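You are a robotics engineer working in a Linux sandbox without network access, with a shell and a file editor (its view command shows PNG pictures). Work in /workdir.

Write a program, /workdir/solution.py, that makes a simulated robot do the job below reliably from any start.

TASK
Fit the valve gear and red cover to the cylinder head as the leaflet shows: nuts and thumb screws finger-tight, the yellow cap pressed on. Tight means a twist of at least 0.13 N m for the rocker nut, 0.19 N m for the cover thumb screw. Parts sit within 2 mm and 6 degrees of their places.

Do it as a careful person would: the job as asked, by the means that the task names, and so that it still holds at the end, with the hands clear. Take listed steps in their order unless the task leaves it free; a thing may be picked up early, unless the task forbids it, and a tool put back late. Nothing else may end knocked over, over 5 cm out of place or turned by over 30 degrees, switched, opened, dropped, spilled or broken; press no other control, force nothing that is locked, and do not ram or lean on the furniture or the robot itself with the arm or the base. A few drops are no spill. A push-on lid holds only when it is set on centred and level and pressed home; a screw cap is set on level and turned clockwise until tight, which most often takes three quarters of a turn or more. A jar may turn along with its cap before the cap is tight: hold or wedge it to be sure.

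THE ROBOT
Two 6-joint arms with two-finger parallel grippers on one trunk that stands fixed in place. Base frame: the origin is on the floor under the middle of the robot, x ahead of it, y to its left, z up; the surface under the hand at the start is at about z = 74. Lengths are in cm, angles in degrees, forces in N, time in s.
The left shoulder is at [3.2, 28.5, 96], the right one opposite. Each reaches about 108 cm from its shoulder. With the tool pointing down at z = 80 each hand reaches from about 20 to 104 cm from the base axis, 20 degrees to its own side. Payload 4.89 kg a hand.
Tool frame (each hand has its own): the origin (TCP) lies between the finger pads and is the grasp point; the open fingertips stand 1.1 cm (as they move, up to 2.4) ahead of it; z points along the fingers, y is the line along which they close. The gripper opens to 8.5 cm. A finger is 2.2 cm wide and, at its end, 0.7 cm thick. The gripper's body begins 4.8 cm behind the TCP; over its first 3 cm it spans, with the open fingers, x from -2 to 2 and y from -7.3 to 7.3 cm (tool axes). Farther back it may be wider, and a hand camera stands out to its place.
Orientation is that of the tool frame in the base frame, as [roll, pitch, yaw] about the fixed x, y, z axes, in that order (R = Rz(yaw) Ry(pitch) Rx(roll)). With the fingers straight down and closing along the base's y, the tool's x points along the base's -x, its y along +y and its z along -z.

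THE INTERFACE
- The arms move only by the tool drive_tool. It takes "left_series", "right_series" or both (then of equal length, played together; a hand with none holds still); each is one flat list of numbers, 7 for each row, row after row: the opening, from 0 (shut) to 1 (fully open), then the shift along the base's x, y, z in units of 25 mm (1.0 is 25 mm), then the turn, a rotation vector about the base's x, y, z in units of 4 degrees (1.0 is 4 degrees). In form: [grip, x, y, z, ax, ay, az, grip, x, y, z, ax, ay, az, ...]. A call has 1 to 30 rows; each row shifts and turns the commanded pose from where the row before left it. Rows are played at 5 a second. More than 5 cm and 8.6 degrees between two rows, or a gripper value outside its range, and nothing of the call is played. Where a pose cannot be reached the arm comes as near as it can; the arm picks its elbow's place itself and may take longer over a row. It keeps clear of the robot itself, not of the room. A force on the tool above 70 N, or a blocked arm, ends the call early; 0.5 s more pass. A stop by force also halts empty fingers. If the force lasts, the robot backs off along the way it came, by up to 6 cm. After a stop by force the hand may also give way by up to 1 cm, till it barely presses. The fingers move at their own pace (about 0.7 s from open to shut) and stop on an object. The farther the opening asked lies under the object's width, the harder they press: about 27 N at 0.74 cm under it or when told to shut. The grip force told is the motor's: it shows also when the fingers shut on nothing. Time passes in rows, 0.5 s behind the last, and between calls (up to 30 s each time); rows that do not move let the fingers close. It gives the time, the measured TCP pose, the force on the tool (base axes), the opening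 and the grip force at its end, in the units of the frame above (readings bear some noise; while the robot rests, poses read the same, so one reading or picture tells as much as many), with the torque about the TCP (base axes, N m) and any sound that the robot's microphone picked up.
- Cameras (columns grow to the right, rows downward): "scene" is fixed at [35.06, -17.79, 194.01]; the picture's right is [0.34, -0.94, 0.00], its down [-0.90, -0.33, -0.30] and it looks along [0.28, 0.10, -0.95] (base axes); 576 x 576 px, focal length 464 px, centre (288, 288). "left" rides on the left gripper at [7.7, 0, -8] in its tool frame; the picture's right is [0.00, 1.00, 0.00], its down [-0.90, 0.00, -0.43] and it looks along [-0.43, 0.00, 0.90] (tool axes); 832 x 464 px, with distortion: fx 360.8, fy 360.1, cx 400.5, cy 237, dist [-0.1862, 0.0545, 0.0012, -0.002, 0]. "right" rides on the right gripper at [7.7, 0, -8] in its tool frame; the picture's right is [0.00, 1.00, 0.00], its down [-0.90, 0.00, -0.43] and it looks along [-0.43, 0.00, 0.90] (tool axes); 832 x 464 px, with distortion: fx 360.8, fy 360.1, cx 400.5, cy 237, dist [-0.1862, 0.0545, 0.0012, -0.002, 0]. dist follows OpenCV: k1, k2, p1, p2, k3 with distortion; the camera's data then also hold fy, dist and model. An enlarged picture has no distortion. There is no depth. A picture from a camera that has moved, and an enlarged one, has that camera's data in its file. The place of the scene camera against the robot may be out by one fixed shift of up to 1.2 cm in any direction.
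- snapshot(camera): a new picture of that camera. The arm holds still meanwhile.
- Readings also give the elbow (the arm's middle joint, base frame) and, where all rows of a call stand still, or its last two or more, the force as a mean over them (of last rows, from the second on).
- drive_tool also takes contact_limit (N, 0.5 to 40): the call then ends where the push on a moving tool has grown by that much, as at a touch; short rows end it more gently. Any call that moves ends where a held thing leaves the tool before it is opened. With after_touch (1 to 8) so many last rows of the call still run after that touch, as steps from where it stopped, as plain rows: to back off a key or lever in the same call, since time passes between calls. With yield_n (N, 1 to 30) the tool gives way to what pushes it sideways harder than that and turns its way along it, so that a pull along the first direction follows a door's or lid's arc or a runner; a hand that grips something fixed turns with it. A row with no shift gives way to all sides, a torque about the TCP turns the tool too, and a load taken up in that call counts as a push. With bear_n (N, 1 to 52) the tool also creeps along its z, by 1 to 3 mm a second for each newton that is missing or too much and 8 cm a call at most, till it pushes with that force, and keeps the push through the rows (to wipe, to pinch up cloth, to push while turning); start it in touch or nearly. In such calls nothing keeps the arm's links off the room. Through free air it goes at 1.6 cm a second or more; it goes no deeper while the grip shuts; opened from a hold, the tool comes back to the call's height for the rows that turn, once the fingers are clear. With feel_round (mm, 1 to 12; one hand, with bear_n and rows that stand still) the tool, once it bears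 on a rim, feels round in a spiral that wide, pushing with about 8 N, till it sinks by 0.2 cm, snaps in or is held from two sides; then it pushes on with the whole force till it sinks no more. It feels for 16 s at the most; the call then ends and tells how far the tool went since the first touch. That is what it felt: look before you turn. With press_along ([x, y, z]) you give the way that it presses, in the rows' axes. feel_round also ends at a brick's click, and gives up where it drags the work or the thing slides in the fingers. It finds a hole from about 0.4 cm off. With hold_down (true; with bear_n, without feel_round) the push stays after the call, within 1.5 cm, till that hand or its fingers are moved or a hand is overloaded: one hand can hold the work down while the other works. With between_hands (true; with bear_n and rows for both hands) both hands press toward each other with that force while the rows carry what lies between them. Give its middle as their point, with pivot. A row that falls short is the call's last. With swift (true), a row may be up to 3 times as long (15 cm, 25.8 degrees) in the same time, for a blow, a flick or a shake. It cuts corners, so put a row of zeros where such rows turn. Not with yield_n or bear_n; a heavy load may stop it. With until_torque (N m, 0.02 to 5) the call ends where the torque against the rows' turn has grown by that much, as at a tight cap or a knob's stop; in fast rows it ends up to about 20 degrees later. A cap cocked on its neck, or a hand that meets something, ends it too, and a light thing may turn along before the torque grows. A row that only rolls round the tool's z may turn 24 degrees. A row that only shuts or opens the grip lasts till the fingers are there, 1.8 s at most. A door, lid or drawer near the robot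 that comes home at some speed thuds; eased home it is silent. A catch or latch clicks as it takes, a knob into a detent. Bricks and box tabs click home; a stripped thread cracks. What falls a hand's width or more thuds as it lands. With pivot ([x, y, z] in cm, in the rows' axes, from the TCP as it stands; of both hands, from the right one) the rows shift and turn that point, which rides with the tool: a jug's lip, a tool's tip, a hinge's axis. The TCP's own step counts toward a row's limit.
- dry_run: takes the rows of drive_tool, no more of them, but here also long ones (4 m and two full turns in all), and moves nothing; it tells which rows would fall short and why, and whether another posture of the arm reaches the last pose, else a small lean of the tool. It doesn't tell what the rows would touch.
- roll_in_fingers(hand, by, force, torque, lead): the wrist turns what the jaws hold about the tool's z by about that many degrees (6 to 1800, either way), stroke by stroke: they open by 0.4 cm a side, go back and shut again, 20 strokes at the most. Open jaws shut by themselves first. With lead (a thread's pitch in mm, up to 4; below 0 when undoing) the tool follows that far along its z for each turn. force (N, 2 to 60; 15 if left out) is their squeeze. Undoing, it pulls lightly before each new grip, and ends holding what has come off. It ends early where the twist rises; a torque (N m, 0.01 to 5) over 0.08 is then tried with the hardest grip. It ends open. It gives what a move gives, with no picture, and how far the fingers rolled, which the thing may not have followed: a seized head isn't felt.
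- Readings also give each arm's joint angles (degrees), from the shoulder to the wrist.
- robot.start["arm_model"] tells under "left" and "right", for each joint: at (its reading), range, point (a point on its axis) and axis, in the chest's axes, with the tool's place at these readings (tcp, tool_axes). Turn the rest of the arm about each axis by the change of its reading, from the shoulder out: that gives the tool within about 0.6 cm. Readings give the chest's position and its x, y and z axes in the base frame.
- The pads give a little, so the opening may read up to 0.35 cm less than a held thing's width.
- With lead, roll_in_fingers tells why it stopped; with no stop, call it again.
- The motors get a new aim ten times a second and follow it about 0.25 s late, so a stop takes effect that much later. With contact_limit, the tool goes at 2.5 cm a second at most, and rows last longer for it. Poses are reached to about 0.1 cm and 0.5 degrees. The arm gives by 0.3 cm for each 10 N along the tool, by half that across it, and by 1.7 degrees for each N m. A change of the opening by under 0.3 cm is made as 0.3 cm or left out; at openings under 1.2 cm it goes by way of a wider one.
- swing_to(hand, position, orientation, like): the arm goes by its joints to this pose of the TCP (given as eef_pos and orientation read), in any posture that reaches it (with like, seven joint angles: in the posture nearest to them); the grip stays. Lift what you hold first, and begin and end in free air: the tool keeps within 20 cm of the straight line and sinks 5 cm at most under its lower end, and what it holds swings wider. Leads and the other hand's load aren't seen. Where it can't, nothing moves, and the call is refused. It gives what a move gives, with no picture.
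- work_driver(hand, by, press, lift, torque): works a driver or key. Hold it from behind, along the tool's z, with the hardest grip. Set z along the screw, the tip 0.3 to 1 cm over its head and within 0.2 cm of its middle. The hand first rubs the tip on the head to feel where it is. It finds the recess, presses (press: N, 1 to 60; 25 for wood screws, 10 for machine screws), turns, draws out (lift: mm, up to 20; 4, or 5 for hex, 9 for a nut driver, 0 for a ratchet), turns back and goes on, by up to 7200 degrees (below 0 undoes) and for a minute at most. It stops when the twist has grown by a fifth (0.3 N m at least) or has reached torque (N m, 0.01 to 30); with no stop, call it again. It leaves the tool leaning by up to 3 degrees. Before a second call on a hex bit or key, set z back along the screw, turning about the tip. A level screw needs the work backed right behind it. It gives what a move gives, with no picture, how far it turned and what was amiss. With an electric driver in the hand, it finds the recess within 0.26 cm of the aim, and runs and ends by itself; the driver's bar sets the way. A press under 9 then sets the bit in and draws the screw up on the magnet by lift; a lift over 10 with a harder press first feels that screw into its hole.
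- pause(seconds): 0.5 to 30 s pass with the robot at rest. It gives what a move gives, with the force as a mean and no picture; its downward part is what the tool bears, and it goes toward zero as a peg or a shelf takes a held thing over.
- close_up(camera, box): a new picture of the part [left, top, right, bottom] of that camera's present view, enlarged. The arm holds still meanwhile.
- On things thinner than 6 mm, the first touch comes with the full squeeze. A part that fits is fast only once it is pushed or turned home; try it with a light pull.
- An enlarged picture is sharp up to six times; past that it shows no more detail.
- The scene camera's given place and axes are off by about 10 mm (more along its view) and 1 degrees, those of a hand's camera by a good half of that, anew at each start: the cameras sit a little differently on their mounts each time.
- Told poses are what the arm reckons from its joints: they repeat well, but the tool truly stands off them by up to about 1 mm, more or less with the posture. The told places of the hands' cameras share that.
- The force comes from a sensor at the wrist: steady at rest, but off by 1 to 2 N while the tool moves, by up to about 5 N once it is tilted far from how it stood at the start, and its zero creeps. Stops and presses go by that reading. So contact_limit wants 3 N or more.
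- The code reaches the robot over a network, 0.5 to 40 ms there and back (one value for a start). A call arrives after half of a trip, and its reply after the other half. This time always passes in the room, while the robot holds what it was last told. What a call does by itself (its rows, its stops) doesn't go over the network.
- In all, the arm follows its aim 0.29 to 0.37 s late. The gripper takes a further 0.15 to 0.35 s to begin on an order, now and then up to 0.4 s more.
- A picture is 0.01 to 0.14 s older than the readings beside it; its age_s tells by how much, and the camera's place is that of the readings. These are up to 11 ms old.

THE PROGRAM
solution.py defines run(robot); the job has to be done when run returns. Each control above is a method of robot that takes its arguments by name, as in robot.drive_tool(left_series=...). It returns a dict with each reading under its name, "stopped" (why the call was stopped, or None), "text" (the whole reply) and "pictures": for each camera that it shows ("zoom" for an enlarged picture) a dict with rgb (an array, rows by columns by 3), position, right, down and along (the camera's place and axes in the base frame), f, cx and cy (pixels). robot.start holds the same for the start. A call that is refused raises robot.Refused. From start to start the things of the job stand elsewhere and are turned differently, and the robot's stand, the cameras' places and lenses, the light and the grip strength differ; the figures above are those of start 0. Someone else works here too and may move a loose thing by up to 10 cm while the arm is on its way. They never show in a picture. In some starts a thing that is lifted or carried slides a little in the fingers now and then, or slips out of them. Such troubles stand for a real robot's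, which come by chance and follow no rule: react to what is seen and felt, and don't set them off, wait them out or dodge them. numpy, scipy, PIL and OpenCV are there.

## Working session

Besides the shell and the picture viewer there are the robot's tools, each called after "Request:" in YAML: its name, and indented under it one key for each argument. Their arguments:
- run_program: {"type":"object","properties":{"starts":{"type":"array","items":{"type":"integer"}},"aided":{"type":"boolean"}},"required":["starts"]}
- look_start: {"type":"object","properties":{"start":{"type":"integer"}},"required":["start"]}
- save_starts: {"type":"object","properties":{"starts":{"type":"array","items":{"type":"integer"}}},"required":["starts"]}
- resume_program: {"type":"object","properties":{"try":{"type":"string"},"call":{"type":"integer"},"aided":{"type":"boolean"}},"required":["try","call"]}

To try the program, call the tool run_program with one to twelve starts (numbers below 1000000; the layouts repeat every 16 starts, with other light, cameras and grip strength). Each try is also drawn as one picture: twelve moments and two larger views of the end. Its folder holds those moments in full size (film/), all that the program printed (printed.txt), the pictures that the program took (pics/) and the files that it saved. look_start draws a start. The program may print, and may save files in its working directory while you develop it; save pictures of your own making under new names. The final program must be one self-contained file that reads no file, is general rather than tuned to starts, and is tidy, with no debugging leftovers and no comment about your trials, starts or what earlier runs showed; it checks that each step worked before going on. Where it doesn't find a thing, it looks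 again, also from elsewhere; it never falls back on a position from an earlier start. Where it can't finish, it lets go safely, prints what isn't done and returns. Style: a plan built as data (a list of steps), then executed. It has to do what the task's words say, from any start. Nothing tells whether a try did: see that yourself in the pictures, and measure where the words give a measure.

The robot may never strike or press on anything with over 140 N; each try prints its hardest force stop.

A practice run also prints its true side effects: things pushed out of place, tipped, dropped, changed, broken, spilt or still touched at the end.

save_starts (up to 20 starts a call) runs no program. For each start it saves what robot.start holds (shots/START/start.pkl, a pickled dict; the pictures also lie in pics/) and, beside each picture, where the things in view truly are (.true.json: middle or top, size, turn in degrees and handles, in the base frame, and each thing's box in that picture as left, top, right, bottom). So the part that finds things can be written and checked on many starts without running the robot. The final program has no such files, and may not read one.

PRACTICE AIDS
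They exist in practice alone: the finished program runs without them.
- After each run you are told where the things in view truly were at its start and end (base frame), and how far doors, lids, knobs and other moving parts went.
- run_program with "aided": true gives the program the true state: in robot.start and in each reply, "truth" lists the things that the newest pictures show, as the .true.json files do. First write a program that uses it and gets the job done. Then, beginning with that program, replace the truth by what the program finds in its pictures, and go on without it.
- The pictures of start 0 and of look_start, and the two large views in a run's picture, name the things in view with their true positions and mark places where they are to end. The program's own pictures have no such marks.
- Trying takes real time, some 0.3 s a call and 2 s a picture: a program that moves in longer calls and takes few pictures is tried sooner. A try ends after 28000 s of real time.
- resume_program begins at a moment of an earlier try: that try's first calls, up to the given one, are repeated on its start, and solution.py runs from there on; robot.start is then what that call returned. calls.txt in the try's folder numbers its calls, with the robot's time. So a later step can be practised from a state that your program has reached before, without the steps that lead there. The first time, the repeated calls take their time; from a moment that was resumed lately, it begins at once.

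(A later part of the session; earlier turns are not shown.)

View /workdir/view/a.png

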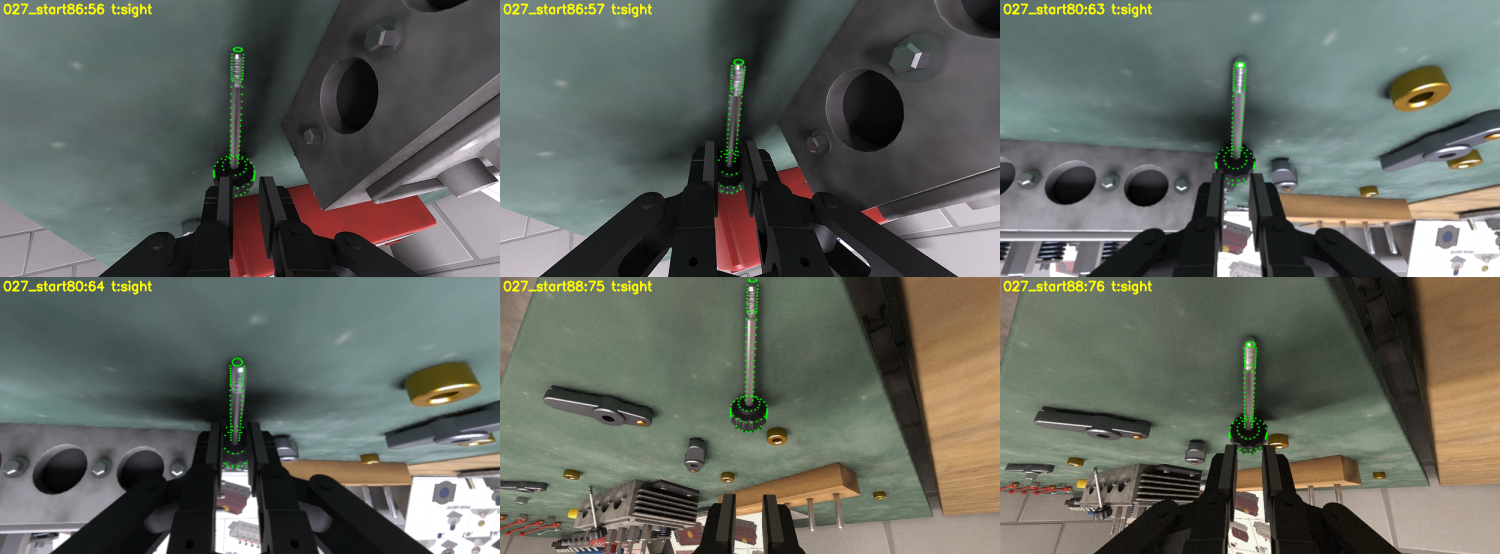

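```bash
cd /workdir && free -m && wc -l src/* && cat mk.sh && ls && cat src/10_geometry* src/20_shapes*
```

```text
               total        used        free      shared  buff/cache   available
Mem:            3984         358        3116          13         758        3626
Swap:              0           0           0
  108 src/10_geometry.py
  385 src/20_shapes.py
  296 src/30_vision.py
  180 src/40_arm.py
  160 src/50_bench.py
  181 src/60_robot.py
  140 src/70_planning.py
  351 src/80_fitter.py
 1801 total
#!/bin/bash
cd /workdir; cat src/[0-9]*.py "$@" > solution.py; python -m py_compile solution.py && echo ok
__pycache__
dev
mk.sh
pics
rs.sh
runs
shots
solution.py
src
src_bak_026
start0
tr.sh
view
"""Fit the valve gear, the red cover and the yellow cap to the cylinder head.

Everything is found by matching edge models to the pictures of the hand cameras, which are first
calibrated on the head itself. Lengths are in cm, angles in degrees, forces in N, twists in N m.
"""
from contextlib import suppress
from copy import copy
from dataclasses import dataclass, replace
from functools import cache, cached_property, lru_cache
from itertools import product, takewhile
from typing import Callable

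import cv2
import numpy as np
from scipy.ndimage import gaussian_filter
from scipy.optimize import least_squares
from scipy.spatial import ConvexHull
from scipy.spatial.transform import Rotation

TABLE = 74.0
X, Y, Z = np.eye(3)


class Trouble(Exception):
    """Something did not work out; the text says what."""


class Moved(Trouble):
    """A thing is not quite where it should be, but it is known where it is."""


# ---------------------------------------------------------------- geometry

def turn(vector):
    """The rotation matrix for a rotation vector in degrees."""
    return Rotation.from_rotvec(np.array(vector, float), degrees=True).as_matrix()


def turn_vector(matrix):
    return Rotation.from_matrix(matrix).as_rotvec(degrees=True)


def unit(vector):
    return vector / np.linalg.norm(vector)


def angle_between(a, b):
    return np.degrees(np.arctan2(np.linalg.norm(np.cross(a, b)), a @ b))


def turn_onto(a, b):
    """The shortest rotation that takes direction a to direction b."""
    return turn(unit(np.cross(a, b) + 1e-12) * angle_between(a, b))


def wrap(angle, period=360):
    return (angle + period / 2) % period - period / 2


def grid(*axes):
    return np.stack(np.meshgrid(*axes, indexing="ij"), -1).reshape(-1, len(axes))


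def span(low, high, step):
    """Evenly spaced values from low to high, at most step apart."""
    return np.linspace(low, high, int(np.ceil((high - low) / step - 1e-6)) + 1)


BALL = np.array([unit(p) for p in grid(*[(-1, 0, 1)] * 3) if p.any()])       # directions all round


class Pose:
    """A frame with origin p and axes R; @ composes frames and carries points."""

    def __init__(self, p=(0, 0, 0), R=np.eye(3)):
        self.p, self.R = np.array(p, float), R

    def __matmul__(self, other):
        if isinstance(other, Pose):
            return Pose(self @ other.p, self.R @ other.R)
        return np.asarray(other) @ self.R.T + self.p

    def inverse(self):
        return Pose(-self.p @ self.R, self.R.T)

    def shifted(self, shift):
        return Pose(self.p + shift, self.R)

    def raised(self, height):
        return self.shifted(height * Z)

    def turned(self, matrix, about):
        return Pose(about + matrix @ (self.p - about), matrix @ self.R)

    @property
    def axis(self):
        return self.R[:, 2]

    @property
    def yaw(self):
        return np.degrees(np.arctan2(-self.R[0, 1], self.R[1, 1]))


def pointing_down(yaw, tilt=0):
    """Tool axes; yaw 0 has the camera on the robot's side, tilt swings the fingers toward it."""
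    return turn(yaw * Z) @ turn(tilt * Y) @ np.diag([-1.0, 1, -1])


# ---------------------------------------------------------------- what the things look like
# An edge sample is a row of: point, tangent, the normals of the two faces that meet there (it
# shows if either faces the camera), and for the rim of a round body its radius and bearing.

MAT, GREY, WARM, RED, DARK, OTHER = 1, 2, 4, 8, 16, 32       # tints; warm are brass, wood and yellow


def edge_rows(points, tangents, face, wall):
    """Samples of a level edge on a top (face 1) or bottom (-1), with an outer wall or without."""
    faces = np.tile(face * Z, (len(points), 1))
    walls = np.cross(tangents, Z) if wall else faces
    return np.c_[points, tangents, faces, walls, np.zeros((len(points), 2))]


def circle(radius, z, at=(0, 0), face=1, wall=False, arc=(0, 360), count=20):
    angles = np.radians(arc[0] + (arc[1] - arc[0]) * (np.arange(count) + 0.5) / count)
    outward = np.c_[np.cos(angles), np.sin(angles), np.zeros(count)]
    return edge_rows([*at, z] + radius * outward, np.cross(Z, outward), face, wall)


def shoulder(radius, z, count):
    """A top edge that is so rounded that it shows only as an outline, on the far side."""
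    rows = circle(radius, z, wall=True, count=count)
    rows[:, 6:12] = np.tile(0.3 * Z - rows[:, 9:12], 2)
    return rows


def line(a, b, face=1, wall=False, count=10):
    a, b = np.array(a, float), np.array(b, float)
    points = a + (b - a) * (np.arange(count)[:, None] + 0.5) / count
    return edge_rows(points, np.tile(unit(b - a), (count, 1)), face, wall)


def polygon(corners, z, face=1, wall=False, spacing=0.25):
    return np.vstack([line([*a, z], [*b, z], face, wall, round(np.hypot(*np.subtract(b, a)) / spacing))
                      for a, b in zip(corners, np.roll(corners, -1, 0))])


def rectangle(x, y):
    return [(x, -y), (x, y), (-x, y), (-x, -y)]


def hexagon(flat):
    return [(turn((30 + 60 * k) * Z) @ X)[:2] * flat / np.cos(np.pi / 6) for k in range(6)]


def round_rim(radius, heights, bearings=(0, 180), at=(0, 0)):
    """The outline of an upright round body: both sides of a barrel, or a ball's end."""
    return np.array([[*at, z, *Z, *X, *-X, radius, np.radians(bearing)] for z in heights for bearing in bearings])


def rib(at, heights, face, wall):
    """An upright edge between two faces."""
    return np.array([[*at, z, *Z, *face, *wall, 0, 0] for z in heights])


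def rocker_outline(z, face):
    return np.vstack(
        [circle(0.73, z, (x, 0), face, True, (bearing - 80, bearing + 80), 10) for x, bearing in ((3.6, 0), (-2.4, 180))]
        + [line(*[(x, y * side, z) for x, y in ends[::side]], face, True, count) for side in (-1, 1)
           for ends, count in ((((3.6, 0.73), (1.0, 0.95)), 10), (((-1.0, 0.9), (-2.4, 0.73)), 6))])


def rocker_flank(side):
    """What shows on one side of a rocker: the hub, and the lip that guides it on the valve."""
    return np.vstack(
        [rib((x, y * side), span(low, high, 0.09), side * Y, side * Y)
         for x, y, low, high in ((-0.56, 0.95, 0.4, 1.0), (0.6, 0.93, 0.4, 1.0), (3.17, 0.68, 0.05, 0.23), (4.0, 0.68, 0.05, 0.23))]
        + [line(*[(x, 0.68 * side, 0) for x in (4.0, 3.17)[::side]], -1, True, 6),
           circle(1.1, 0.3, face=-1, wall=True, arc=(90 * side - 30, 90 * side + 30), count=5)])


def box(x, y, z):
    return grid(x, y, z).astype(float)


def drum(radius, z, at=(0, 0), sides=8):
    return np.array([(*at, height) + radius * outward for height in z for outward in around(0, 360 // sides)])


def around(first, step):
    """Level directions at even steps."""
    return tuple(turn(bearing * Z) @ X for bearing in range(first, first + 360, step))


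ASLANT = tuple(unit(level + side * Z) for level in around(0, 30) for side in (-1, 1))


@dataclass(eq=False)
class Pinch:
    """A place where the fingers can hold a shape."""
    height: float                       # on the shape's z axis
    width: float
    drop: float                         # how far the fingertips may reach below it
    closings: tuple = around(0, 15)     # the lines along which they may close
    past: float = np.inf                # how far they may reach past it
    skew: float = 0.0                   # by how much they turn the shape as they close
    offset: float = 0.0                 # along the shape's x axis

    @property
    def point(self):
        return self.height * Z + self.offset * X

    @property
    def opening(self):
        """How wide the fingers stand on their way to it."""
        return round(self.width + 0.9 + 0.055 * abs(self.skew), 1)


@dataclass(eq=False)
class Shape:
    name: str
    edges: np.ndarray
    solids: list                        # the corner points of convex pieces
    tints: dict                         # tint -> points that show it; it is sought by the first
    mark: float = 0.0                   # the height of the point that it is sought and turned by
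    rests: tuple = (0,)                 # the tilts of its z axis with which it lies, the usual one first
    leans: tuple = ()                   # those with which it may lie propped up
    pivots: tuple = (Y,)                # the axes about which it tips over
    symmetry: float = 360               # the turn about z after which it looks the same; 0 if round
    swing: float = 180                  # how far it may stand turned from the robot's heading
    fair: float = 0.8                   # how well its edges match when it is seen as usual
    tinge: float = 0.0                  # how much of its first tint shows at least, however it lies
    pinches: tuple = ()

    @property
    def radius(self):
        return np.linalg.norm(self.edges[:, :3] - self.mark * Z, axis=1).max()

    @cached_property
    def planes(self):
        return [np.unique(ConvexHull(solid).equations.round(4), axis=0) for solid in self.solids]

    def lying(self, tilt):
        """The ways in which it lies on the table with this tilt, but for its place and its yaw."""
        pivots = self.pivots if tilt % 180 else self.pivots[:1]
        return [Thing(self, Pose(R=turn(tilt * pivot))).grounded() for pivot in pivots]


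@dataclass(eq=False)
class Thing:
    shape: Shape
    pose: Pose
    score: float = 0.0
    seat: Pose = None                   # its place on the head, once it is fitted
    strayed: int = 0                    # how often it has turned out to lie a little elsewhere

    @property
    def point(self):
        return self.pose @ (self.shape.mark * Z)

    @property
    def corners(self):
        return self.pose @ np.vstack(self.shape.solids)

    @property
    def skin(self):
        """Points all over the boxes round its pieces."""
        return self.pose @ skin([np.c_[solid.min(0), solid.max(0)] for solid in self.shape.solids], 1.0)

    @property
    def solids(self):
        """The corners of each convex piece, and the normals and offsets of its faces."""
        for corners, planes in zip(self.shape.solids, self.shape.planes):
            normals = planes[:, :3] @ self.pose.R.T
            yield self.pose @ corners, normals, planes[:, 3] - normals @ self.pose.p

    @property
    def middle(self):
        return (self.corners.min(0) + self.corners.max(0)) / 2

    @property
    def tilt(self):
        return angle_between(self.pose.axis, Z)

    @property
    def rest(self):
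        """The nearest tilt with which it could lie by itself."""
        return min(self.shape.rests, key=lambda rest: abs(rest - self.tilt))

    @property
    def usual(self):
        """Whether it lies in its usual way."""
        return abs(self.tilt - self.shape.rests[0]) < 5

    @property
    def propped(self):
        return np.abs(self.corners - self.toppled().corners).max() > 0.35

    def moved(self, pose):
        return replace(self, pose=pose)

    def grounded(self, floor=TABLE):
        return self.moved(self.pose.raised(floor - self.corners[:, 2].min()))

    def toppled(self):
        """The thing as it lies once it has dropped into its nearest rest."""
        tipping = turn((self.rest - self.tilt) * unit(np.cross(Z, self.pose.axis) + 1e-12))
        return self.moved(self.pose.turned(tipping, self.point)).grounded()


STATIONS = (-7.2, -2.4, 2.4, 7.2)       # along the head, whose frame lies in the middle of its deck
BOSSES = (-9.6, 9.6)
HOLE_X, STUD_X, VALVE_X = -2.8, -0.4, 3.2
DECK, STUD_TOP, BOSS_TOP = 5.8, 5.84, 1.21

HEAD = Shape(
    "cylinder head",
    edges=np.vstack(
        [rows for y in STATIONS for rows in (
            circle(0.635, 0, (HOLE_X, y)), circle(0.428, -0.19, (HOLE_X, y), count=14),
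            circle(0.34, STUD_TOP, (STUD_X, y), count=14),
            circle(1.255, 2.165, (VALVE_X, y), count=32), circle(0.313, 2.67, (VALVE_X, y), count=10))]
        + [rows for y in BOSSES for rows in (
            circle(0.805, BOSS_TOP, (0, y)), circle(0.683, BOSS_TOP, (0, y)), circle(0.307, 0.81, (0, y), count=10))]
        + [polygon(rectangle(6.4, 12), 0, spacing=0.55)]),
    solids=[box((-6.5, 6.5), (-12.1, 12.1), (-DECK, 0)), box((-6, 6), (-13.4, 13.4), (-DECK, -0.3)),
            box((-7, -6), (-10.2, 10.2), (-3.6, -2.2)), box((-4.5, 4.5), (-15.3, 15.3), (-DECK, -4.6))]
    + [solid for y in STATIONS for solid in (
        drum(0.4, (0, STUD_TOP), (STUD_X, y)), drum(0.95, (0, 2.5), (STUD_X, y)), drum(1.3, (0, 2.7), (VALVE_X, y)))]
    + [drum(0.8, (0, BOSS_TOP), (0, y)) for y in BOSSES],
    tints={GREY: grid((-6, -3, 0, 3, 6), span(-11.5, 11.5, 3), [0])}, swing=45)

LEAFLET = Shape(
    "leaflet",
    edges=np.vstack([line((0, -21, 0.2), (0, 21, 0.2), count=60)]
                    + [line((0, y, 0.2), (9, y, 15.8), count=20) for y in (-21, 21)]),
    solids=[np.vstack([box((-0.2, 30), (-21, 21), [0]), box([15], (-21, 21), [26.4])])],
    tints={GREY: grid([0.35], span(-20, 20, 2), [0.8]), MAT: grid([-1.5], span(-20, 20, 2), [0])}, swing=45)

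BLOCK_HOLES = (-10, -6, -2, 2, 6, 10)
BLOCK = Shape(
    "pushrod block",
    edges=np.vstack([polygon(rectangle(2.8, 12.15), 3.14, spacing=0.6)]
                    + [circle(0.47, 3.14, (0, y), count=6) for y in BLOCK_HOLES]),
    solids=[box((-2.8, 2.8), (-12.15, 12.15), (0, 3.14))],
    tints={WARM: grid((-2, 2), span(-11, 11, 2), [3.14])}, mark=3.14, symmetry=180)

PUSHROD = Shape(
    "pushrod",
    edges=np.vstack([round_rim(0.4, span(0.5, 6.7, 0.25)), round_rim(0.4, [6.8], span(15, 165, 15)),
                     round_rim(0.4, [0.4], span(195, 345, 15))]),
    solids=[drum(0.4, (1.8 * k, 1.8 * k + 1.8)) for k in range(4)],
    tints={GREY: grid([0], [0], span(0.5, 6.7, 0.5))},
    mark=6.2, rests=(90,), leans=range(80, 20, -10), symmetry=0, fair=0.72,
    pinches=(*(Pinch(height, 0.8, 0.9) for height in (6.2, 3.6, 1.0)), Pinch(3.6, 7.2, 0.3, (Z, -Z)),
             *(Pinch(height, 0.8, 0.3, ASLANT, skew=60) for height in (6.2, 1.0))))
ROD_TIP = replace(PUSHROD, edges=np.vstack([round_rim(0.4, span(0.5, 1.5, 0.25)), round_rim(0.4, [0.4], span(187, 353, 10))]))

ROCKER = Shape(
    "rocker",
    edges=np.vstack(
        [circle(1.1, 1.5, wall=True, count=28), circle(0.435, 1.5, count=28), circle(0.35, 1.28, (-2.4, 0), count=10),
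         rocker_outline(1.07, 1), rocker_outline(0.3, -1), rocker_flank(1), rocker_flank(-1), circle(0.435, 0.3, face=-1),
         circle(0.73, 0, (-2.4, 0), -1, True), circle(0.55, 0, (-2.4, 0), -1, count=14), round_rim(0.73, (0.05, 0.2), at=(-2.4, 0))]),
    solids=[drum(1.12, (0.3, 1.5), sides=12), np.vstack([drum(0.75, (0, 1.2), (x, 0)) for x in (-2.4, 3.6)])],
    tints={GREY: grid((-1.6, 1.6, 2.4, 3.2), (-0.3, 0.3), [1.07]), WARM: circle(0.12, 1.3, (-2.4, 0), count=4)[:, :3]},
    mark=0.85, rests=(0, 90, 180), pivots=(X, -X), fair=0.75,
    pinches=(*(Pinch(0.85, 2.4, 0.6, around(90 + skew, 180), skew=skew) for skew in (0, 25, -25, 50, -50)),
             Pinch(0.7, 7.5, 0.5, (X, -X), offset=0.6), Pinch(0.85, 1.3, 0.6, (Z, -Z))))

COLLAR = Shape(
    "collar",
    edges=np.vstack([round_rim(1.0, (0.25, 0.5, 0.75))] + [rows for face in (1, -1) for rows in (
        circle(1.0, 0.5 + 0.41 * face, face=face, wall=True, count=28),
        circle(0.56, 0.5 + 0.5 * face, face=face), circle(0.45, 0.5 + 0.37 * face, face=face))]),
    solids=[drum(1.0, (0, 1.0), sides=12)],
    tints={WARM: circle(0.76, 0.95, count=12)[:, :3]},
    mark=0.6, rests=(0, 90), symmetry=0, tinge=0.6,
    pinches=(Pinch(0.6, 2.0, 0.38), Pinch(0.5, 1.0, 0.6, (Z, -Z)), Pinch(0.5, 2.15, 0.6, ASLANT)))

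NUT = Shape(
    "nut",
    edges=np.vstack([rib(corner, span(0.2, 1.2, 0.25), turn(60 * k * Z) @ X, turn(60 * (k + 1) * Z) @ X)
                     for k, corner in enumerate(hexagon(0.85))] + [rows for face in (1, -1) for rows in (
        polygon(hexagon(0.85), 0.7 + 0.6 * face, face, wall=True), polygon(hexagon(0.767), 0.7 + 0.7 * face, face))]
        + [circle(0.427, 1.4, count=36), circle(0.55, 0, face=-1, count=24), circle(0.427, 0.12, face=-1, count=12)]),
    solids=[np.array([[*corner, z] for corner in hexagon(0.85) for z in (0, 1.4)])],
    tints={GREY | RED: circle(0.62, 1.4, count=12)[:, :3]},         # it mirrors the cover
    mark=0.8, rests=(0, 90, 180), symmetry=60, fair=0.72,
    pinches=(*(Pinch(0.8, 1.7, 0.55, around(skew, 60), skew=skew) for skew in (0, 15, -15)),
             Pinch(0.7, 1.9, 0.55, around(30, 60)), Pinch(0.7, 1.4, 0.55, (Z, -Z)), Pinch(0.7, 2.2, 0.55, ASLANT)))

COVER = Shape(
    "cover",
    edges=np.vstack(
        [circle(1.55, 9.8, count=28), circle(1.28, 9.8, count=28), polygon(rectangle(5.68, 11.1), 7.05, spacing=0.9)]
        + [rows for y in BOSSES for rows in (
            circle(0.94, 7.5, (0, y), count=14), circle(0.586, 7.5, (0, y), count=14), circle(0.32, 7.18, (0, y), count=10))]
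        + [line((side * x + rim, -8, 7.37), (side * x + rim, 8, 7.37), count=12)
           for side, x, rim in product((-1, 1), (2.8, 3.6, 4.4), (-0.135, 0.135))]),
    solids=[box((-5.8, 5.8), (-11.2, 11.2), (0, 7.4)), drum(1.65, (0, 9.8))],
    tints={RED: grid((-2, 2, -5.1, 5.1), span(-9, 9, 3), [7.3])},
    mark=8.7, symmetry=180, pinches=(Pinch(8.7, 3.3, 1.1),))

SCREW = Shape(
    "thumb screw",
    edges=np.vstack([round_rim(0.24, span(0.2, 1.3, 0.14)), round_rim(0.26, span(1.7, 7.2, 0.42)),
                     round_rim(1.375, span(8.2, 9.05, 0.12)), circle(1.15, 9.33, wall=True, count=22)]
                    + [circle(radius, z, face=-1, wall=True, count=count)
                       for radius, z, count in ((0.17, 0, 14), (0.22, 1.37, 6), (0.78, 7.48, 16), (1.37, 8.05, 22))]),
    solids=[np.vstack([drum(1.38, (8.05, 9.35), sides=12), drum(0.8, [7.5], sides=12)])]
    + [drum(0.25, (1.9 * k, 1.9 * k + 1.9)) for k in range(4)],
    tints={DARK: circle(0.6, 8.7, count=8)[:, :3], MAT: grid([0], (-1, 1), span(-0.5, 5.5, 1))},
    mark=8.7, rests=(81.9, 180), leans=(93, 104, *range(70, 10, -6)), symmetry=0, fair=0.55, tinge=0.15,
    pinches=(Pinch(8.7, 2.7, 1.2), Pinch(5.9, 0.55, 0.7), Pinch(8.42, 1.85, 1.2, (Z, -Z), past=-0.4)))

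CAP = Shape(
    "cap",
    edges=np.vstack([shoulder(2.23, 1.8, 48), circle(2.25, 0, face=-1, wall=True, count=48), round_rim(2.25, (0.4, 0.9, 1.4))]),
    solids=[drum(2.25, (0, 1.9), sides=12)],
    tints={WARM: circle(1.4, 1.9, count=12)[:, :3]},
    mark=1.1, rests=(0, 90, 180), symmetry=0, tinge=0.6, pinches=(Pinch(1.1, 4.5, 0.75),))


# ---------------------------------------------------------------- the gripper and what is in its way

def finger_reach(opening):
    """How far the fingertips stand ahead of the TCP."""
    return np.interp(opening, (0, 2.5, 4, 6, 8.5), (2.4, 2.35, 2.2, 1.9, 1.1))


def finger_boxes(opening):
    tip, half = finger_reach(opening), opening / 2
    return [(x, (side * half, side * (half + thick)), (tip - back, tip - front))
            for side in (-1, 1)
            for x, thick, front, back in (((-1.1, 1.1), 0.7, 0, 3.9), ((-1.1, 1.1), 1.4, 0.65, 3.9),
                                          ((-1.45, 1.45), 3.45, 3.7, 7))]


HAND_BOXES = (((-2.3, 2.3), (-7.5, 7.5), (-10, -4.8)), ((-4.2, 4.2), (-4.2, 4.2), (-17, -10)),
              ((-5.9, -3), (-2, 2), (-12.8, -8.1)), ((3, 10.4), (-1.8, 1.8), (-12.2, -7.6)))


def skin(boxes, step):
    """Points all over the faces of some boxes."""
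    faces = []
    for limits in boxes:
        axes = [span(*sorted(pair), step) for pair in limits]
        faces += [grid(*axes[:k], axes[k][[0, -1]], *axes[k + 1:]) for k in range(3)]
    return np.unique(np.vstack(faces).round(3), axis=0)


HAND_SKIN = skin(HAND_BOXES, 1.5)


@cache
def gripper_skin(opening):
    return np.vstack([skin(finger_boxes(opening), 0.75), HAND_SKIN])


@cache
def fingers(opening):
    return Shape("fingers", None, [box(*limits) for limits in finger_boxes(opening)], {})


def entry(eye, rays, normals, offsets):
    """After how many of its lengths each ray from the eye enters a convex solid; infinite if never."""
    slopes = rays @ normals.T + 1e-9
    crossings = -(normals @ eye + offsets) / slopes
    first, last = np.where(slopes < 0, crossings, 0).max(-1), np.where(slopes > 0, crossings, np.inf).min(-1)
    return np.where(first < last, first, np.inf)


class Obstacles:
    """Some things as convex solids."""

    def __init__(self, things):
        self.solids = [solid for thing in things for solid in thing.solids]
        self.low, self.high = (np.reshape([bound(corners, 0) for corners, _, _ in self.solids], (-1, 3)) for bound in (np.min, np.max))

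    def gaps(self, points, most=3.0):
        """Each point's distance from the nearest solid (below 0 inside), counted up to most."""
        gaps = np.full(len(points), float(most))
        if len(points):
            for k in np.flatnonzero(np.all((self.high + most > points.min(0)) & (self.low - most < points.max(0)), 1)):
                near = np.flatnonzero(points[:, 2] < self.high[k, 2] + most)
                _, normals, offsets = self.solids[k]
                gaps[near] = np.minimum(gaps[near], (points[near] @ normals.T + offsets).max(1))
        return gaps

    def in_sight(self, point, eye):
        return all(entry(eye, point - eye, normals, offsets) > 1 for _, normals, offsets in self.solids)
```

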